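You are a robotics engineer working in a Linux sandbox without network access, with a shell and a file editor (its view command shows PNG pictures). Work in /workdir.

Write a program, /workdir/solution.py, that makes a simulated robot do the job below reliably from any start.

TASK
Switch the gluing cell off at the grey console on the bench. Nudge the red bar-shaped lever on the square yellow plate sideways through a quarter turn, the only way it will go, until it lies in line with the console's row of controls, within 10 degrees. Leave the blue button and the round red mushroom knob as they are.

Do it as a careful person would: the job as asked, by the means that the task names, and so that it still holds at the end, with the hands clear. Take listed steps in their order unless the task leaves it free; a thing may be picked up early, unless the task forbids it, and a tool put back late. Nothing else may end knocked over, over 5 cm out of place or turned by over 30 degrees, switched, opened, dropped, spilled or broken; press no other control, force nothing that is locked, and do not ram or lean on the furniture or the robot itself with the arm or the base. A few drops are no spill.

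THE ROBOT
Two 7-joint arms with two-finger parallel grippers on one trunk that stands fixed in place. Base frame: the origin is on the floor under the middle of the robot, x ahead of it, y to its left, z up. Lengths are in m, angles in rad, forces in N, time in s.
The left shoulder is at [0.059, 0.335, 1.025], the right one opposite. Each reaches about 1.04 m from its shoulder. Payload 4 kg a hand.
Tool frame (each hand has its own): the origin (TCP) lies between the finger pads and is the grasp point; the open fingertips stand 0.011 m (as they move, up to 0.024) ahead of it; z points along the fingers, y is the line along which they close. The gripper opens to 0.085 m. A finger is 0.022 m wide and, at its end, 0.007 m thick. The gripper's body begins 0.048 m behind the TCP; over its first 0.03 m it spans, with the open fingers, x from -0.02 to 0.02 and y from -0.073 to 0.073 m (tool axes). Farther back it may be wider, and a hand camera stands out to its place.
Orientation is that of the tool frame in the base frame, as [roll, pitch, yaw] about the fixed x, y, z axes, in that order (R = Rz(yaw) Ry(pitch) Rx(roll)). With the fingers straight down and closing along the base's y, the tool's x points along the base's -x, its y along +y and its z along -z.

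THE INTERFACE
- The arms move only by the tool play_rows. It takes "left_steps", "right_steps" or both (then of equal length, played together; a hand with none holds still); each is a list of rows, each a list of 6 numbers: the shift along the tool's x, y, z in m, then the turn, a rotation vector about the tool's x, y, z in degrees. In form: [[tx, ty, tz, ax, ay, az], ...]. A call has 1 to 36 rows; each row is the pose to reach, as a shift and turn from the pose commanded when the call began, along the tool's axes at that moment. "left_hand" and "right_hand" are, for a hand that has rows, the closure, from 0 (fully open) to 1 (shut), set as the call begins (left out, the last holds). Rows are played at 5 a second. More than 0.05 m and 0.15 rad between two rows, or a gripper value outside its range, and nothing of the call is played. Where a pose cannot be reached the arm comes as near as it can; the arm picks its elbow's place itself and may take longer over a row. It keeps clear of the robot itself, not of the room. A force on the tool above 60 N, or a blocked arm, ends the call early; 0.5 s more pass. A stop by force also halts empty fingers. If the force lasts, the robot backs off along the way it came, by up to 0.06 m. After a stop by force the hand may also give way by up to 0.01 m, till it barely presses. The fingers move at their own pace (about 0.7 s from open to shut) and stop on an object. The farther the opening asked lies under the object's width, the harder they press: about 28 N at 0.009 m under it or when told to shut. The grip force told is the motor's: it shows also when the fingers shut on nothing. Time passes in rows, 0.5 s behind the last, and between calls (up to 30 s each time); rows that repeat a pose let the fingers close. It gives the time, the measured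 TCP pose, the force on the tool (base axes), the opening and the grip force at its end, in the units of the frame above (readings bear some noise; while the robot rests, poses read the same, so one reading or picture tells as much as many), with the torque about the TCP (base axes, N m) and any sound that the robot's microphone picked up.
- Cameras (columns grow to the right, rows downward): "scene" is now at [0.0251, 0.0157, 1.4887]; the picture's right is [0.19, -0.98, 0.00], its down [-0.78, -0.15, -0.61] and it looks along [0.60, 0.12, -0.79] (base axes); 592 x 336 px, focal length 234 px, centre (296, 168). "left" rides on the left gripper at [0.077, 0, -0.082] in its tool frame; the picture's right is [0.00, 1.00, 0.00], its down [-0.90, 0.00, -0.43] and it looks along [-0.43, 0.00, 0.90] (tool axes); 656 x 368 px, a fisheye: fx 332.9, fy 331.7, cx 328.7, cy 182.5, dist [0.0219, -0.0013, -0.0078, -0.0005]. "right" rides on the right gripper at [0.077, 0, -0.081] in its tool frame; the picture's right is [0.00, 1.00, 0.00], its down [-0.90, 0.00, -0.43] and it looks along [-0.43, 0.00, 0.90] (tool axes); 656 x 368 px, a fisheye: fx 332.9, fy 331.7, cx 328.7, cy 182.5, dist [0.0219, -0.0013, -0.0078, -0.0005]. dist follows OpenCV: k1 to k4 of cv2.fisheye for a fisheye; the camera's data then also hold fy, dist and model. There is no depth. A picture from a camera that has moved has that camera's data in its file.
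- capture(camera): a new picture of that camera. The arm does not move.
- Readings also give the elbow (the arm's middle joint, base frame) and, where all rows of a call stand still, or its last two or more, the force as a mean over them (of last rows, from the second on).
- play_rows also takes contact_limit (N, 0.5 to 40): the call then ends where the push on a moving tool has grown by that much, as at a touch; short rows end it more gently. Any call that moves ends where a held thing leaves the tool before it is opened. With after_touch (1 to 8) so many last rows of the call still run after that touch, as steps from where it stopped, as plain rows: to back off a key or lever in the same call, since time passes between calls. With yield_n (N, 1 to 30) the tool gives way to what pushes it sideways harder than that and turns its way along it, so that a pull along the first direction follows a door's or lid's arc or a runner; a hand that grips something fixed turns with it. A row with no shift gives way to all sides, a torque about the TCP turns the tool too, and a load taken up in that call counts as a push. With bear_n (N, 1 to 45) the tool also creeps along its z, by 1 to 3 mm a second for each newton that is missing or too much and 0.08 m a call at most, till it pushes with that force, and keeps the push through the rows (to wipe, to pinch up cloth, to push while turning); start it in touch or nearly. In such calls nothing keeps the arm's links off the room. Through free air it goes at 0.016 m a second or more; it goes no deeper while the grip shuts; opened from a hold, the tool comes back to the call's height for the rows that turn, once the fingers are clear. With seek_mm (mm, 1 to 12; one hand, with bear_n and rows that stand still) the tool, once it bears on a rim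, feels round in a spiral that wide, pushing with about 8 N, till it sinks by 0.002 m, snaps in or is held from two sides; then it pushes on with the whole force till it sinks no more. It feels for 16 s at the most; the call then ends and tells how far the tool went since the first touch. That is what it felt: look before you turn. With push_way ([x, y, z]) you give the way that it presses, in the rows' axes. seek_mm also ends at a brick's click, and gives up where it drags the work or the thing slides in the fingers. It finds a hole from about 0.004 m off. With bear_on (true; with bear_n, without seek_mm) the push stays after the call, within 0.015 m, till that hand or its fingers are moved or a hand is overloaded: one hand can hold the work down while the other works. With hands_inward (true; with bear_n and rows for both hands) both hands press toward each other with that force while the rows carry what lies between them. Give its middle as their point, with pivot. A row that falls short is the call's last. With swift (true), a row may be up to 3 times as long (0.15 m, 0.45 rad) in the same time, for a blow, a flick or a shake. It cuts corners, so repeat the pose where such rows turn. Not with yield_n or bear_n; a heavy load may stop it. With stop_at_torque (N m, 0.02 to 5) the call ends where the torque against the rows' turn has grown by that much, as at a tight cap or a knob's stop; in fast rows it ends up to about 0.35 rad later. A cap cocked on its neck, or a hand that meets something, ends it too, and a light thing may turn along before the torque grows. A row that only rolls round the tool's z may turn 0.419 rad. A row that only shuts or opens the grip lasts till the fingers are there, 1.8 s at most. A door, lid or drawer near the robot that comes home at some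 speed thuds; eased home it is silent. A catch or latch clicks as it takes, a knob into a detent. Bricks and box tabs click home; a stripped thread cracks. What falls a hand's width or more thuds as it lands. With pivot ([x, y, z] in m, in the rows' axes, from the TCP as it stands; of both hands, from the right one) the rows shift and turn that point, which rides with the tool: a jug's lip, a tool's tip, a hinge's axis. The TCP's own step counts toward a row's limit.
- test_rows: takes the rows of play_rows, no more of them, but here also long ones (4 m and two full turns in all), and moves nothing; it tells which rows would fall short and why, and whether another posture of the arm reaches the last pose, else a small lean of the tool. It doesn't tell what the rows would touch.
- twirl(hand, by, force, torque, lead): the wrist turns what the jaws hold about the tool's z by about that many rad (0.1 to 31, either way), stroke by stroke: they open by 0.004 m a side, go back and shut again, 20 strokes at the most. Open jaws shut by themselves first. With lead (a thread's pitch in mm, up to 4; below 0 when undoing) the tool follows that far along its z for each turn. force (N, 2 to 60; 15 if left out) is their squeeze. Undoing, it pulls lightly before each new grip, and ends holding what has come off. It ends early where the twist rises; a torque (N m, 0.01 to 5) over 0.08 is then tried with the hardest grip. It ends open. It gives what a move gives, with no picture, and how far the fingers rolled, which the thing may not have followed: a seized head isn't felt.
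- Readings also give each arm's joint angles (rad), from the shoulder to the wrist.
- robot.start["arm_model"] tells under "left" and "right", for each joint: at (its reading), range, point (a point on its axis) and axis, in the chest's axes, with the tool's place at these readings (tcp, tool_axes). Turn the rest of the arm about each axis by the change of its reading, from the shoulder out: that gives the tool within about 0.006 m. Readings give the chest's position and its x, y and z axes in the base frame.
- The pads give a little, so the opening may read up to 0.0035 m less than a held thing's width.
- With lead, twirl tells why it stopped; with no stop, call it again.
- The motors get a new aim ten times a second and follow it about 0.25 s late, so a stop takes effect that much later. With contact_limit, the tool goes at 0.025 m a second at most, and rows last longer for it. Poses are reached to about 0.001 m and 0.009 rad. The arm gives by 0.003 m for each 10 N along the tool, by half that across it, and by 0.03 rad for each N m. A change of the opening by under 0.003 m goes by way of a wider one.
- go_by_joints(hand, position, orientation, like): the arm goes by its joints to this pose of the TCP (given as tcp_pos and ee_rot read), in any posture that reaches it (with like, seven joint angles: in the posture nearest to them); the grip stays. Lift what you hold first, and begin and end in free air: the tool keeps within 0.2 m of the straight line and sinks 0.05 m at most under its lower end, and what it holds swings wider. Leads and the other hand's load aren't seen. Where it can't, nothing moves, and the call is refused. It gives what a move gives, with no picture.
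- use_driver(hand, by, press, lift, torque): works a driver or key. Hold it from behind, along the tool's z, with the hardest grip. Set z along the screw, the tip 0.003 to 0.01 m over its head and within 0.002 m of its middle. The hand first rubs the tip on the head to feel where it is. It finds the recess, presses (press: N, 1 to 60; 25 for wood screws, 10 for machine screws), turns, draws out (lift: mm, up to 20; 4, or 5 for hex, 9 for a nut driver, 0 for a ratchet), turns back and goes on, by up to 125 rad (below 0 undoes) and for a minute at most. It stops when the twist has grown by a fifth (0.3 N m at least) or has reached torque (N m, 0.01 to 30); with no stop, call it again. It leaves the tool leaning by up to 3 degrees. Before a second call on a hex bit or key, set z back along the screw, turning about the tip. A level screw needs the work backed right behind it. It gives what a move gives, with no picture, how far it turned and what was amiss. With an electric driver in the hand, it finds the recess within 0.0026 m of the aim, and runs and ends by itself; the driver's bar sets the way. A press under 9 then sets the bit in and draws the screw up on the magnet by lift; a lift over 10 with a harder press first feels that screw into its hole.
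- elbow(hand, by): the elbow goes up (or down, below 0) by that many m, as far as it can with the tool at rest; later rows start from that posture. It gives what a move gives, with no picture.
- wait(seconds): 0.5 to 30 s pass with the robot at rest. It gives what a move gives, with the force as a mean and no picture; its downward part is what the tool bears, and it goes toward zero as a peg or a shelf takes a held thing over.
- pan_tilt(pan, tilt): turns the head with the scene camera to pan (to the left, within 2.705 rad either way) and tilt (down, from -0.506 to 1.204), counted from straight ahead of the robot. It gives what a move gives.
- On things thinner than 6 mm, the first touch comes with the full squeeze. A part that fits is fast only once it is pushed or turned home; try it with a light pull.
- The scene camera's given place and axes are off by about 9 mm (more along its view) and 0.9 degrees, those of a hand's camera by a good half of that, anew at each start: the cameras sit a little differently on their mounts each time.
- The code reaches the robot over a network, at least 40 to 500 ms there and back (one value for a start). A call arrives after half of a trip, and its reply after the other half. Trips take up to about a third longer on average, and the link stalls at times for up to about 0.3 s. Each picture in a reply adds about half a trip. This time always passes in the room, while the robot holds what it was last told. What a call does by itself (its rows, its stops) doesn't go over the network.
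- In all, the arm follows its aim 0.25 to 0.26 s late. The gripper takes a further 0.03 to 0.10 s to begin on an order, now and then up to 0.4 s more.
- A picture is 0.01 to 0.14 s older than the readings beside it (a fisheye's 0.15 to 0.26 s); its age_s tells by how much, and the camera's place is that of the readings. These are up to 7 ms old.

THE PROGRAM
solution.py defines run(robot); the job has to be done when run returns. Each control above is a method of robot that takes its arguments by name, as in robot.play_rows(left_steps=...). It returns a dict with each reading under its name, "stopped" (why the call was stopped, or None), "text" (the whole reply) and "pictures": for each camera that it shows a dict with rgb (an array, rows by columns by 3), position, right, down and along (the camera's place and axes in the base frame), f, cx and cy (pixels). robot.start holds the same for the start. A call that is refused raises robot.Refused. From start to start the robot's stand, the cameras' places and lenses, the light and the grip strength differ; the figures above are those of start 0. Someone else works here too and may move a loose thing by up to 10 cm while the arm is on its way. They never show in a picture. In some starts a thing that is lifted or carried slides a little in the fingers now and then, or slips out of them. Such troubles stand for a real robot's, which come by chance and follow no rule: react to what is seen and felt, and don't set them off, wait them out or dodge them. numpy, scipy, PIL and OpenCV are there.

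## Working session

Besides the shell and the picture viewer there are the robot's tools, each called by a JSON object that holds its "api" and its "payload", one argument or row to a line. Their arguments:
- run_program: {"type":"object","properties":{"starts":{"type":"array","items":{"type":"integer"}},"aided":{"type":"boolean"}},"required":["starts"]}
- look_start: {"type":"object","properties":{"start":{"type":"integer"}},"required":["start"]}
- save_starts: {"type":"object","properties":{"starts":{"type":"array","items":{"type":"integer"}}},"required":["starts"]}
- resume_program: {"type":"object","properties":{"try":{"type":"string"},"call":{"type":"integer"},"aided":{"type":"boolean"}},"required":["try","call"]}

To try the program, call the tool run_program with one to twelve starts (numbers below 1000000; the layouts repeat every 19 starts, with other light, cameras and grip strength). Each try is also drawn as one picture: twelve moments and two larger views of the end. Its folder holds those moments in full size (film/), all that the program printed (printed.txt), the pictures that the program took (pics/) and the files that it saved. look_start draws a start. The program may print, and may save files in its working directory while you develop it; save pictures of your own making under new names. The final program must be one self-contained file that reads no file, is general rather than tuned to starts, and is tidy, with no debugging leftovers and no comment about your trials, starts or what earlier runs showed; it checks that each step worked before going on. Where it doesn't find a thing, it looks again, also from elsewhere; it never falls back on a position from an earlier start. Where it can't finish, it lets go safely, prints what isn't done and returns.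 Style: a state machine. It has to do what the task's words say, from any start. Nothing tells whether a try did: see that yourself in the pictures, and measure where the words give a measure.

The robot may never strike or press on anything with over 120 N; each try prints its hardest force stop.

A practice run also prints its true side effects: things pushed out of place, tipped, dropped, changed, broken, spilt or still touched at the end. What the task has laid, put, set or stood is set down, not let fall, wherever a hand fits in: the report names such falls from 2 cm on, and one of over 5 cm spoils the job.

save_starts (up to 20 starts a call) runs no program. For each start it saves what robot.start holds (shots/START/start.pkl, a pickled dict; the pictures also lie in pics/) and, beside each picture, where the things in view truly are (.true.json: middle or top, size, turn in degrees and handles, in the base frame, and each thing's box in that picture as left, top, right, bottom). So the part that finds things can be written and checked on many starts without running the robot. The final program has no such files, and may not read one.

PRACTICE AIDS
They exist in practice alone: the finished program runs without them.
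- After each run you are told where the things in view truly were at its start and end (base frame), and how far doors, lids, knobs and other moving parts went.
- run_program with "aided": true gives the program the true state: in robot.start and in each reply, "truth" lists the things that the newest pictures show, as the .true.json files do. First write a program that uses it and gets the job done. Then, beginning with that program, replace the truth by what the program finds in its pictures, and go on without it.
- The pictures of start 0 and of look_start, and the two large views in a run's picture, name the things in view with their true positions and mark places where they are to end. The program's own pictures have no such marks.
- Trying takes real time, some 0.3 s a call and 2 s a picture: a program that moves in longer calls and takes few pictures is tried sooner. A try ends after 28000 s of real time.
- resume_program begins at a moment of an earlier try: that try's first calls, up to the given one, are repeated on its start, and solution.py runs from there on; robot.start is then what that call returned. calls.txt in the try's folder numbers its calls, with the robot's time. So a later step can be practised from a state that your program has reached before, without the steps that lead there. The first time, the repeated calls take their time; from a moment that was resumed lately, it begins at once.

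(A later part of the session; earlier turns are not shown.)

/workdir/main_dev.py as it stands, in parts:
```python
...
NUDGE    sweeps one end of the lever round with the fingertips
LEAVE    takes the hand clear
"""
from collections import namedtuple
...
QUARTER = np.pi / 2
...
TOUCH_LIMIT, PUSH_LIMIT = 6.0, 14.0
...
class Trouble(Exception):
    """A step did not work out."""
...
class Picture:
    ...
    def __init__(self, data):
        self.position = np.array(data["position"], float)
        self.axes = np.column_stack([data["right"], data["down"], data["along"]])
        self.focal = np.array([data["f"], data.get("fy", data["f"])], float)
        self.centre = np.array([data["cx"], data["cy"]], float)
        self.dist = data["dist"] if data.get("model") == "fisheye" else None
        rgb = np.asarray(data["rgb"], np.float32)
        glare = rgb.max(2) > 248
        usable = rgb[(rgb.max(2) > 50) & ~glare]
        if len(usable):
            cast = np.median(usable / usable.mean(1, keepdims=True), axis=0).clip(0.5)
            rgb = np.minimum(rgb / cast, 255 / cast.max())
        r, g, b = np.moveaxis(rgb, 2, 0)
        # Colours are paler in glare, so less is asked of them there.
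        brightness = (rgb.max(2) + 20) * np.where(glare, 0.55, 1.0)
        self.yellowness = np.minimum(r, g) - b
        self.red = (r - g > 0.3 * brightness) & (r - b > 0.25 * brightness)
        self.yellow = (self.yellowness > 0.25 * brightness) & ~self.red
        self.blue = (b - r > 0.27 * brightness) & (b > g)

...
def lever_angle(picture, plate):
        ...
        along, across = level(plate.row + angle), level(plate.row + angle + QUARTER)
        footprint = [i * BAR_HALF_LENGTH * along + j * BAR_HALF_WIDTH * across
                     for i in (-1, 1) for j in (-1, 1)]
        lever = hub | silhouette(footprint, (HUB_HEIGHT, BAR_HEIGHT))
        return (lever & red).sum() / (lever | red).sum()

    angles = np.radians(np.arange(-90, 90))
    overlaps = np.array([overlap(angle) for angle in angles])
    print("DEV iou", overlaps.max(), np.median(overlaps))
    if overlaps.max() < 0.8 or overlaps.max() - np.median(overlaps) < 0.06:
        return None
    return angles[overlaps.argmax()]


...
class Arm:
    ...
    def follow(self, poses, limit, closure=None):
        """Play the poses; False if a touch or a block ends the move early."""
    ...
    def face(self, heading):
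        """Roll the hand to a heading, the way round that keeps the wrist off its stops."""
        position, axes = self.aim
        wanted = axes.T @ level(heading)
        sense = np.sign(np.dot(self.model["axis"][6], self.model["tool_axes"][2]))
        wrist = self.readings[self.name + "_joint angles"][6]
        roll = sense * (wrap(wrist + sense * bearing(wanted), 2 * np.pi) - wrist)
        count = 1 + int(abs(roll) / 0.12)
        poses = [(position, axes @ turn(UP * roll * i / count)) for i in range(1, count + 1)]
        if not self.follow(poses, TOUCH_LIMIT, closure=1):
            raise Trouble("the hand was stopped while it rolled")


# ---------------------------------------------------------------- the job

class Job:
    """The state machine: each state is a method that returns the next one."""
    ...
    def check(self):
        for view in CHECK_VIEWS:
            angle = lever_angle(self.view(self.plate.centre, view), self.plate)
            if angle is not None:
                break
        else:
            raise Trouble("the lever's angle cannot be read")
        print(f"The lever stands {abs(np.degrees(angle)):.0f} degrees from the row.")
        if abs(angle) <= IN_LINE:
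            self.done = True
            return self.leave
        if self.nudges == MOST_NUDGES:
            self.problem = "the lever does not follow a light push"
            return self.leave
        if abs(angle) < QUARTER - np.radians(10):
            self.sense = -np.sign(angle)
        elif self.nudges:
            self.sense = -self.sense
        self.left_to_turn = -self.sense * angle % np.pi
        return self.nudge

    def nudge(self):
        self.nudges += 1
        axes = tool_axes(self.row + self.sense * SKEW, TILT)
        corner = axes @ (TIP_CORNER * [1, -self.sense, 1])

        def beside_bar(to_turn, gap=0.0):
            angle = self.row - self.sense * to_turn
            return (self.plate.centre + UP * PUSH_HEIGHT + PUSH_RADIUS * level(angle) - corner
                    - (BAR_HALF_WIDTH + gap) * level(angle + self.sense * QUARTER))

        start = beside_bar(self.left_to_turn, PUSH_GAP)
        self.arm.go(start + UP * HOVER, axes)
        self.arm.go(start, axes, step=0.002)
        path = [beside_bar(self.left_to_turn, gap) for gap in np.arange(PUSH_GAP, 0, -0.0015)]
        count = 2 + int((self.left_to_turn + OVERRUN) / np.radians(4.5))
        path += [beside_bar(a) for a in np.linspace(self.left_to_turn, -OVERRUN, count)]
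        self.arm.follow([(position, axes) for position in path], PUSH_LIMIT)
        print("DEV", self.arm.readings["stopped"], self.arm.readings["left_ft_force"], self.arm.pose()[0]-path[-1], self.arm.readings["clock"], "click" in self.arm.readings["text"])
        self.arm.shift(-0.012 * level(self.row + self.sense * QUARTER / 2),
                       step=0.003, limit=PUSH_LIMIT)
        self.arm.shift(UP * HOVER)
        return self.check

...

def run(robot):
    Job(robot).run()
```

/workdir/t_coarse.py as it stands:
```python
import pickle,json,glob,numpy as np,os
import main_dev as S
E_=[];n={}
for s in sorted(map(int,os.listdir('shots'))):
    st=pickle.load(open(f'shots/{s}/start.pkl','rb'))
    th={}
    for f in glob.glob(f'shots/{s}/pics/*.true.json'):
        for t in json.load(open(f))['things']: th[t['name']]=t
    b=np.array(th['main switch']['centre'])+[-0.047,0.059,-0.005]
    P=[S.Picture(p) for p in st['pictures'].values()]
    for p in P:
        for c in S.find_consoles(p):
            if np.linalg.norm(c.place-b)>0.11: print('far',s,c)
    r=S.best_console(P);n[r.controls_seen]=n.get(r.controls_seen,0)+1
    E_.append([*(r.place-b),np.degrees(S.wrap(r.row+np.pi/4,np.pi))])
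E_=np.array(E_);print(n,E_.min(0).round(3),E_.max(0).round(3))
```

```bash
cd /workdir; python3 - <<'E'
s=open('main_dev.py').read()
def rep(a,b):
    global s
    assert s.count(a)==1,(a,s.count(a))
    s=s.replace(a,b)
rep("self.red = (r - g > 0.3 * brightness) & (r - b > 0.25 * brightness)",
    "self.red = (r - g > np.maximum(0.3 * brightness, g - b)) & (r - b > 0.25 * brightness)")
rep('''        """Roll the hand to a heading, the way round that keeps the wrist off its stops."""''',
    '''        """Shut the fingers and roll to a heading, the way that keeps the wrist off its stops."""''')
rep('''            raise Trouble("the hand was stopped while it rolled")
''','''            raise Trouble("the hand was stopped while it rolled")
        if self.readings[self.name + "_grip_width"] > 0.005:
            raise Trouble("the fingers did not shut")
''')
rep('''        self.arm.follow([(position, axes) for position in path], PUSH_LIMIT)
''','''        # A stop by touch is no fault here: the lever is either home or does not go this way.
        self.arm.follow([(position, axes) for position in path], PUSH_LIMIT)
''')
rep('''LEAVE    takes the hand clear
''','''RECOVER  backs off after a step that went wrong, and begins again
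LEAVE    takes the hand clear
''')
rep('''        print(f"The lever stands {abs(np.degrees(angle)):.0f} degrees from the row.")''',
    '''        print(f"Angle between lever and row: {abs(np.degrees(angle)):.0f} degrees.")''')
rep('''        if abs(angle) < QUARTER - np.radians(10):
            self.sense = -np.sign(angle)
        elif self.nudges:
            self.sense = -self.sense
''','''        # A lever that has begun to turn goes on that way; else the other way is tried.
        if abs(angle) < QUARTER - np.radians(10):
            self.sense = -np.sign(angle)
        elif self.nudges:
            self.sense = -self.sense
''')
open('main_dev.py','w').write(s)
s=''.join(l for l in s.splitlines(True) if 'print("DEV' not in l)
open('final.py','w').write(s)
s+='''

def run(robot):
    job = Job(robot)
    g = globals(); n = [0]
    if round(robot.start["left_tcp_pos"][0], 4) == 0.4835:
        real = best_console
        def flaky(p):
            n[0] += 1
            return real(p) if n[0] > 3 else None
        g["best_console"] = flaky
    else:
        real = find_plate
        def flaky(p, row):
            n[0] += 1
            return real(p, row) if n[0] in (5, 6) or n[0] > 12 else None
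        g["find_plate"] = flaky
    job.run()
    print(job.arm.readings["left_joint angles"], job.searches, job.troubles)
'''
open('solution.py','w').write(s)
E
python3 t_robust.py main_dev | grep -E "start1|3.5|0.25"; python3 t_coarse.py
```

```text
009_start0 1 (1, 1, 1) 5 [ 0.8007 -0.0132  0.8355] 0.28 [-90, -89, 1] ['0.94', '0.94', '0.95']
009_start0 0.25 (1, 1, 1) 5 [ 0.8007 -0.0133  0.8354] 0.58 [-90, -90, 1] ['0.93', '0.94', '0.94']
009_start0 3.5 (1, 1, 1) 5 [ 0.8    -0.0128  0.8364] 0.42 [-89, 89, 0] ['0.90', '0.89', '0.89']
009_start2 0.25 (1, 1, 1) 5 [ 0.7302 -0.0125  0.8356] 0.63 [88, -52, -22, 0] ['0.94', '0.94', '0.93', '0.93']
009_start2 3.5 (1, 1, 1) 5 [ 0.7292 -0.012   0.8369] 0.52 [89, -51, -23, 1] ['0.87', '0.87', '0.88', '0.89']
009_start2 1 (1.35, 1, 0.65) 5 [ 0.73   -0.0125  0.8357] 0.67 [-90, -52, -23, 1] ['0.94', '0.94', '0.95', '0.95']
009_start1 1 (1, 1, 1) 5 [0.695  0.0228 0.8353] 0.23 [89, -1] ['0.95', '0.95']
009_start1 0.25 (1, 1, 1) 5 [0.695  0.0228 0.8354] 0.48 [89, -1] ['0.92', '0.94']
009_start1 2.2 (1, 1, 1) 5 [0.6941 0.0235 0.8376] 0.83 [-88, -3] ['0.85', '0.86']
009_start1 3.5 (1, 1, 1) views 3
009_start1 1 (1.35, 1, 0.65) 5 [0.6949 0.0231 0.836 ] 0.7 [87, -1] ['0.91', '0.92']
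009_start1 1 (0.65, 1, 1.4) 5 [0.6947 0.023  0.8362] 0.53 [-90, 1] ['0.92', '0.93']
009_start1 1.8 (0.7, 1.1, 1.3) 5 [0.6943 0.0234 0.8372] 0.73 [-89, -1] ['0.86', '0.86']
009_start1 1.8 (1.3, 1, 0.7) 5 [0.6942 0.0234 0.8374] 1.07 [-88, 0] ['0.85', '0.85']
far 113 Console(controls_seen=1, place=array([0.70055547, 0.1680629 , 0.68111071]), row=np.float64(-0.6220189761451419))
far 113 Console(controls_seen=1, place=array([0.49855994, 0.08595397, 0.89474404]), row=np.float64(-0.04029817195134196))
{2: 59} [-0.032 -0.019 -0.023 -3.337] [0.028 0.021 0.048 7.504]
```

{"api": "run_program", "payload": {
  "starts": [1,2],
  "aided": true
}}

```text
start 1: the program ran to its end; ended at 156 s after 77 calls; force stops 0; side effects: none; picture: runs/011_start1/film.png
truly, at the start (base frame, m): main switch middle [0.694, 0.023, 0.848], turned to 90.0 degrees (shut 0.0, open 90.0); curing time dial middle [0.61, 0.387, 0.907], turned to 0.0 degrees (shut 0.0, open 90.0); emergency stop middle [0.586, 0.131, 0.868], slid to 0.0 (shut 0.0, open 0.007); spray bottle trigger middle [0.752, 0.274, 0.985], turned to -0.0 degrees (shut 0.0, open 20.0); curing start button middle [0.497, 0.507, 0.903], slid to -0.0 (shut 0.0, open 0.004); check button middle [0.647, 0.081, 0.843], slid to -0.0 (shut 0.0, open 0.004); glue pump middle [0.719, -0.108, 0.934], slid to -0.0 (shut 0.0, open 0.013); spray bottle middle [0.767, 0.308, 0.895], turned 65.0 degrees; short curing box cord middle [0.405, 0.056, 0.754]; glue pot middle [0.707, -0.12, 0.831], turned 135.0 degrees; mixing stick middle [0.79, 0.154, 0.831], turned 135.0 degrees; stick pot middle [0.778, 0.141, 0.797], turned 135.0 degrees
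truly, at the end (base frame, m): main switch middle [0.694, 0.023, 0.848], turned to 0.0 degrees (shut 0.0, open 90.0); emergency stop middle [0.586, 0.131, 0.868], slid to 0.0 (shut 0.0, open 0.007); check button middle [0.647, 0.081, 0.843], slid to -0.0 (shut 0.0, open 0.004); glue pump middle [0.719, -0.108, 0.934], slid to -0.0 (shut 0.0, open 0.013); spray bottle trigger middle [0.752, 0.274, 0.985], turned to -0.0 degrees (shut 0.0, open 20.0); mixing stick middle [0.79, 0.154, 0.831], turned 135.0 degrees; glue pot middle [0.707, -0.12, 0.831], turned 135.0 degrees; stick pot middle [0.778, 0.141, 0.797], turned 135.0 degrees; curing time dial middle [0.61, 0.387, 0.907], turned to 0.0 degrees (shut 0.0, open 90.0); spray bottle middle [0.767, 0.308, 0.895], turned 65.0 degrees; short curing box cord middle [0.405, 0.056, 0.754]; sample cup middle [0.852, 0.067, 0.793], turned 135.0 degrees; sprue offcut middle [0.865, 0.195, 0.779], turned 135.0 degrees; scrap tin middle [0.87, 0.212, 0.785], turned 135.0 degrees
truly, parts that move: main switch turns from 0 (shut) to 90 (open) degrees: 90 at the start, -0 to 90 on the way, 0 at the end; curing time dial turns from 0 (shut) to 90 (open) degrees: 0 at the start, 0 to 0 on the way, 0 at the end; emergency stop slides from 0 (shut) to 7 (open) mm: 0 at the start, 0 to 0 on the way, 0 at the end; spray bottle trigger turns from 0 (shut) to 20 (open) degrees: -0 at the start, -0 to -0 on the way, -0 at the end; curing start button slides from 0 (shut) to 4 (open) mm: -0 at the start, -0 to -0 on the way, -0 at the end; check button slides from 0 (shut) to 4 (open) mm: -0 at the start, -0 to -0 on the way, -0 at the end; glue pump slides from 0 (shut) to 13 (open) mm: -0 at the start, -0 to -0 on the way, -0 at the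 end; curing drawer slides from 0 (shut) to 360 (open) mm: 0 at the start, 0 to 0 on the way, 0 at the end
Angle between lever and row: 90 degrees.
Angle between lever and row: 0 degrees.
Done: the lever lies in line with the row of controls.
[0.291, 0.478, -0.265, 1.127, 0.143, 1.201, -0.066] 3 0

start 2: the program ran to its end; ended at 175 s after 70 calls; force stops 0; side effects: none; picture: runs/011_start2/film.png
truly, at the start (base frame, m): main switch middle [0.73, -0.013, 0.848], turned to 90.0 degrees (shut 0.0, open 90.0); emergency stop middle [0.622, 0.095, 0.868], slid to 0.0 (shut 0.0, open 0.007); curing time dial middle [0.645, 0.352, 0.907], turned to 0.0 degrees (shut 0.0, open 90.0); spray bottle trigger middle [0.787, 0.239, 0.985], turned to -0.0 degrees (shut 0.0, open 20.0); check button middle [0.682, 0.046, 0.843], slid to -0.0 (shut 0.0, open 0.004); curing start button middle [0.532, 0.472, 0.903], slid to -0.0 (shut 0.0, open 0.004); glue pump middle [0.755, -0.143, 0.934], slid to -0.0 (shut 0.0, open 0.013); short curing box cord middle [0.441, 0.021, 0.754]; spray bottle middle [0.803, 0.272, 0.895], turned 65.0 degrees; glue pot middle [0.742, -0.156, 0.831], turned 135.0 degrees; mixing stick middle [0.825, 0.118, 0.831], turned 135.0 degrees; stick pot middle [0.813, 0.106, 0.797], turned 135.0 degrees
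truly, at the end (base frame, m): main switch middle [0.73, -0.013, 0.848], turned to 0.0 degrees (shut 0.0, open 90.0); emergency stop middle [0.622, 0.095, 0.868], slid to 0.0 (shut 0.0, open 0.007); check button middle [0.682, 0.046, 0.843], slid to -0.0 (shut 0.0, open 0.004); glue pump middle [0.755, -0.143, 0.934], slid to -0.0 (shut 0.0, open 0.013); spray bottle trigger middle [0.787, 0.239, 0.985], turned to -0.0 degrees (shut 0.0, open 20.0); mixing stick middle [0.825, 0.118, 0.831], turned 135.0 degrees; glue pot middle [0.742, -0.156, 0.831], turned 135.0 degrees; stick pot middle [0.813, 0.106, 0.797], turned 135.0 degrees; curing time dial middle [0.645, 0.352, 0.907], turned to 0.0 degrees (shut 0.0, open 90.0); spray bottle middle [0.803, 0.272, 0.895], turned 65.0 degrees; sample cup middle [0.887, 0.032, 0.793], turned 135.0 degrees; short curing box cord middle [0.441, 0.021, 0.754]; sprue offcut middle [0.901, 0.159, 0.779], turned 135.0 degrees; scrap tin middle [0.905, 0.177, 0.785], turned 135.0 degrees
truly, parts that move: main switch turns from 0 (shut) to 90 (open) degrees: 90 at the start, -0 to 90 on the way, 0 at the end; emergency stop slides from 0 (shut) to 7 (open) mm: 0 at the start, 0 to 0 on the way, 0 at the end; curing time dial turns from 0 (shut) to 90 (open) degrees: 0 at the start, 0 to 0 on the way, 0 at the end; spray bottle trigger turns from 0 (shut) to 20 (open) degrees: -0 at the start, -0 to -0 on the way, -0 at the end; check button slides from 0 (shut) to 4 (open) mm: -0 at the start, -0 to -0 on the way, -0 at the end; curing start button slides from 0 (shut) to 4 (open) mm: -0 at the start, -0 to -0 on the way, -0 at the end; glue pump slides from 0 (shut) to 13 (open) mm: -0 at the start, -0 to -0 on the way, -0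 at the end; curing drawer slides from 0 (shut) to 360 (open) mm: 0 at the start, 0 to 0 on the way, 0 at the end
measure: too few views show the plate
Angle between lever and row: 89 degrees.
Angle between lever and row: 1 degrees.
Done: the lever lies in line with the row of controls.
[0.391, 0.607, -0.18, 0.871, 0.124, 1.319, -0.059] 1 1
```

```bash
cd /workdir; cp final.py solution.py; grep -n "DEV\|open(" solution.py; awk 'length>100' solution.py; sed -n '1,60p;/^class Arm/,$p' solution.py
```

```text
"""Switch the gluing cell off: nudge the red lever in line with the row of controls.

FIND     locates the console roughly by its colours
SEARCH   looks again with the head turned and from other places of the hands
APPROACH brings a hand, fingers shut and camera uppermost, over the console
SURVEY   picks out the square plate with the hand's camera
MEASURE  fits the plate's place, and the camera's mounting error, to several views
CHECK    measures the angle between the lever and the row
NUDGE    sweeps one end of the lever round with the fingertips
RECOVER  backs off after a step that went wrong, and begins again
LEAVE    takes the hand clear
"""
from collections import namedtuple

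import cv2
import numpy as np
from scipy.optimize import least_squares
from scipy.spatial.transform import Rotation
from scipy.stats import theilslopes

UP = np.array([0.0, 0.0, 1.0])
QUARTER = np.pi / 2

# The console's parts (m); heights count from the yellow plate.
PLATE_SIDE = 0.066
BUTTON_SPACING = 0.076
HUB_RADIUS, HUB_HEIGHT = 0.019, 0.005
BAR_HALF_LENGTH, BAR_HALF_WIDTH, BAR_HEIGHT = 0.022, 0.005, 0.028

# The corner of the shut fingertips that does the pushing, in the tool frame (m).
TIP_CORNER = np.array([0.011, 0.007, 0.024])

TILT = np.radians(30)        # lean of the fingers away from the robot
SKEW = np.radians(20)        # heading off the row, so the bar's tail clears the fingers
OVERRUN = np.radians(8)      # sweep past the row, to take up the arm's give
IN_LINE = np.radians(5)
PUSH_RADIUS, PUSH_HEIGHT, PUSH_GAP, HOVER = 0.015, 0.021, 0.009, 0.04
TRAVEL_HEIGHT = 0.26         # of the TCP over the console
TOUCH_LIMIT, PUSH_LIMIT = 6.0, 14.0
MOST_NUDGES, MOST_TROUBLES = 5, 3

# Views of the hand's camera: the fingers' tilt and roll (degrees), the target's distance (m)
# and its angle above the picture's middle (degrees), where the fingers do not hide it.
SURVEY_VIEWS = [(30, 0, 0.34, 4), (30, 0, 0.40, 12), (40, 30, 0.38, 4), (40, -30, 0.38, 4)]
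MEASURE_VIEWS = [(40, 0, 0.28, 10), (30, 35, 0.24, 11), (30, -35, 0.24, 11), (20, 0, 0.22, 12),
                 (25, -20, 0.27, 11), (25, 20, 0.27, 11), (25, -50, 0.25, 11)]
CHECK_VIEWS = [(20, 0, 0.22, 12), (20, 20, 0.24, 12), (30, -20, 0.24, 11)]

# Searching: the head's pan and tilt, and the hands' shift (m) and forward lean (rad).
HEAD_VIEWS = [(0.8, 0.8), (-0.8, 0.8), (0.0, 0.5), (0.0, 0.9)]
HAND_PEEKS = [((0.0, 0.0, 0.05), 0.2), ((-0.06, 0.0, 0.02), 0.0), ((0.0, 0.0, 0.09), 0.1)]

Console = namedtuple("Console", "controls_seen place row")
Plate = namedtuple("Plate", "centre row camera_shift camera_turn")


class Trouble(Exception):
    """A step did not work out."""


class Arm:
    """One arm, moved to poses in the base frame with a guard on the force."""

    def __init__(self, robot, name):
        self.robot, self.name, self.readings = robot, name, robot.start
        self.model = robot.start["arm_model"][name]
        self.aim = position, axes = self.pose()
        camera = robot.start["pictures"][name]
        self.eye, self.along, self.down = np.array(
            [camera["position"] - position, camera["along"], camera["down"]]) @ axes

    def pose(self):
        return (np.array(self.readings[self.name + "_tcp_pos"]),
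                Rotation.from_euler("xyz", self.readings[self.name + "_ee_rot"]).as_matrix())

    def shoulder(self):
        start = self.robot.start
        return start["chest position"] + np.dot(self.model["point"][1], start["chest axes"])

    def look(self):
        return Picture(self.robot.capture(camera=self.name)["pictures"][self.name])

    def follow(self, poses, limit, closure=None):
        """Play the poses; False if a touch or a block ends the move early."""
        for first in range(0, len(poses), 34):
            part = poses[first:first + 34]
            position, axes = self.aim
            rows = [[*(axes.T @ (p - position)).tolist(),
                     *Rotation.from_matrix(axes.T @ a).as_rotvec(degrees=True).tolist()]
                    for p, a in part]
            order = {self.name + "_steps": rows + rows[-1:] * 2, "contact_limit": limit}
            if closure is not None:
                order[self.name + "_hand"] = closure
            self.readings = self.robot.play_rows(**order)
            if self.readings["stopped"]:
                self.aim = self.pose()
                return False
            self.aim = part[-1]
        return True

    def go(self, position, axes, step=0.02, limit=TOUCH_LIMIT, closure=None):
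        """Move in a straight line, and make sure that the hand got there."""
        from_position, from_axes = self.aim
        shift = position - from_position
        spin = Rotation.from_matrix(from_axes.T @ axes).as_rotvec()
        count = 1 + int(max(np.linalg.norm(shift) / step, np.linalg.norm(spin) / 0.1))
        poses = [(from_position + shift * i / count, from_axes @ turn(spin * i / count))
                 for i in range(1, count + 1)]
        if not self.follow(poses, limit, closure):
            raise Trouble("the hand was stopped on its way: " + self.readings["stopped"])
        miss = np.linalg.norm(self.pose()[0] - position)
        if miss > 0.002:
            self.aim = self.pose()
        if miss > 0.01:
            raise Trouble("the hand fell short of its goal")

    def shift(self, offset, **options):
        self.go(self.aim[0] + offset, self.aim[1], **options)

    def view(self, target, heading, tilt, roll, distance, above):
        """Take a picture of the target from one of the views."""
        tilt, roll, above = np.radians([tilt, roll, above])
        axes = tool_axes(heading, tilt, roll)
        sight = self.along * np.cos(above) - self.down * np.sin(above)
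        self.go(target - axes @ (self.eye + distance * sight), axes)
        return self.look()

    def face(self, heading):
        """Shut the fingers and roll to a heading, the way that keeps the wrist off its stops."""
        position, axes = self.aim
        wanted = axes.T @ level(heading)
        sense = np.sign(np.dot(self.model["axis"][6], self.model["tool_axes"][2]))
        wrist = self.readings[self.name + "_joint angles"][6]
        roll = sense * (wrap(wrist + sense * bearing(wanted), 2 * np.pi) - wrist)
        count = 1 + int(abs(roll) / 0.12)
        poses = [(position, axes @ turn(UP * roll * i / count)) for i in range(1, count + 1)]
        if not self.follow(poses, TOUCH_LIMIT, closure=1):
            raise Trouble("the hand was stopped while it rolled")
        if self.readings[self.name + "_grip_width"] > 0.005:
            raise Trouble("the fingers did not shut")


# ---------------------------------------------------------------- the job

class Job:
    """The state machine: each state is a method that returns the next one."""

    def __init__(self, robot):
        self.robot = robot
        self.arms = [Arm(robot, "left"), Arm(robot, "right")]
        self.arm = self.console = self.plate = self.sightings = None
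        self.row = self.skew = self.travel_height = self.left_to_turn = None
        self.sense = 1               # anticlockwise from above, the usual way to off
        self.searches = self.nudges = self.troubles = 0
        self.done, self.problem = False, None

    def run(self):
        state = self.find
        while state:
            try:
                state = state()
            except (Trouble, self.robot.Refused) as trouble:
                self.troubles += 1
                self.problem = str(trouble)
                print(f"{state.__name__}: {trouble}")
                state = None if state == self.leave else self.recover
        if self.done:
            print("Done: the lever lies in line with the row of controls.")
        else:
            print(f"Not done: the lever is not seen to be switched off ({self.problem}).")

    def view(self, target, view):
        return self.arm.view(target, self.row + self.skew, *view)

    def rise(self):
        height = self.travel_height - self.arm.aim[0][2]
        if height > 0.005:
            self.arm.shift(UP * height, limit=PUSH_LIMIT)

    def withdraw(self):
        self.arm.shift(-0.08 * self.arm.aim[1][:, 2], limit=PUSH_LIMIT)

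    def find(self):
        self.console = best_console(map(Picture, self.robot.start["pictures"].values()))
        return self.approach if self.console else self.search

    def search(self):
        if self.searches == len(HAND_PEEKS):
            self.problem = "the console or its plate was not found"
            return self.leave
        offset, lean = HAND_PEEKS[self.searches]
        self.searches += 1
        before = [arm.aim for arm in self.arms]
        pictures = []
        for arm, (position, axes) in zip(self.arms, before):
            arm.go(position + offset, turn([0, -lean, 0]) @ axes)
            pictures.append(arm.look())
        for pan, tilt in HEAD_VIEWS:
            self.robot.pan_tilt(pan=pan, tilt=tilt)
            self.robot.wait(seconds=0.5)
            pictures.append(Picture(self.robot.capture(camera="scene")["pictures"]["scene"]))
        for arm, pose in zip(self.arms, before):
            arm.go(*pose)
        self.console = best_console(pictures)
        return self.approach if self.console else self.search

    def approach(self):
        """The row is the console's free lane, so take the arm that comes most nearly along it."""
        def off_row(arm):
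            return wrap(bearing(self.console.place - arm.shoulder()) - self.console.row, np.pi)

        self.arm = self.arm or min(self.arms, key=lambda arm: abs(off_row(arm)))
        self.row = bearing(self.console.place - self.arm.shoulder()) - off_row(self.arm)
        self.skew = np.clip(off_row(self.arm), -SKEW, SKEW)
        self.travel_height = self.console.place[2] + TRAVEL_HEIGHT
        self.rise()
        self.arm.face(self.row + self.skew)
        return self.survey

    def survey(self):
        for view in SURVEY_VIEWS:
            picture = self.view(self.console.place, view)
            corners = find_plate(picture, self.row)
            if corners is not None:
                self.plate = plate_by_size(picture, corners)
                self.row = self.plate.row
                self.sightings = [(picture, corners)]
                return self.measure
        self.rise()
        return self.search

    def measure(self):
        for view in MEASURE_VIEWS:
            picture = self.view(self.plate.centre, view)
            corners = find_plate(picture, self.row)
            if corners is not None:
                self.sightings.append((picture, corners))
            if len(self.sightings) == 5:
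                break
        if len(self.sightings) < 4:
            raise Trouble("too few views show the plate")
        self.plate, miss = fit_plate(self.sightings, self.plate)
        if miss > 2.5:
            raise Trouble("the views of the plate disagree")
        self.row = self.plate.row
        return self.check

    def check(self):
        for view in CHECK_VIEWS:
            angle = lever_angle(self.view(self.plate.centre, view), self.plate)
            if angle is not None:
                break
        else:
            raise Trouble("the lever's angle cannot be read")
        print(f"Angle between lever and row: {abs(np.degrees(angle)):.0f} degrees.")
        if abs(angle) <= IN_LINE:
            self.done = True
            return self.leave
        if self.nudges == MOST_NUDGES:
            self.problem = "the lever does not follow a light push"
            return self.leave
        # A lever that has begun to turn goes on that way; else the other way is tried.
        if abs(angle) < QUARTER - np.radians(10):
            self.sense = -np.sign(angle)
        elif self.nudges:
            self.sense = -self.sense
        self.left_to_turn = -self.sense * angle % np.pi
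        return self.nudge

    def nudge(self):
        self.nudges += 1
        axes = tool_axes(self.row + self.sense * SKEW, TILT)
        corner = axes @ (TIP_CORNER * [1, -self.sense, 1])

        def beside_bar(to_turn, gap=0.0):
            angle = self.row - self.sense * to_turn
            return (self.plate.centre + UP * PUSH_HEIGHT + PUSH_RADIUS * level(angle) - corner
                    - (BAR_HALF_WIDTH + gap) * level(angle + self.sense * QUARTER))

        start = beside_bar(self.left_to_turn, PUSH_GAP)
        self.arm.go(start + UP * HOVER, axes)
        self.arm.go(start, axes, step=0.002)
        path = [beside_bar(self.left_to_turn, gap) for gap in np.arange(PUSH_GAP, 0, -0.0015)]
        count = 2 + int((self.left_to_turn + OVERRUN) / np.radians(4.5))
        path += [beside_bar(a) for a in np.linspace(self.left_to_turn, -OVERRUN, count)]
        # A stop by touch is no fault here: the lever is either home or does not go this way.
        self.arm.follow([(position, axes) for position in path], PUSH_LIMIT)
        self.arm.shift(-0.012 * level(self.row + self.sense * QUARTER / 2),
                       step=0.003, limit=PUSH_LIMIT)
        self.arm.shift(UP * HOVER)
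        return self.check

    def recover(self):
        if self.troubles > MOST_TROUBLES:
            return self.leave
        if self.arm is not None:
            self.withdraw()
        return self.approach if self.console else self.search

    def leave(self):
        if self.arm is not None:
            self.withdraw()
            self.rise()
        return None


def run(robot):
    Job(robot).run()
```

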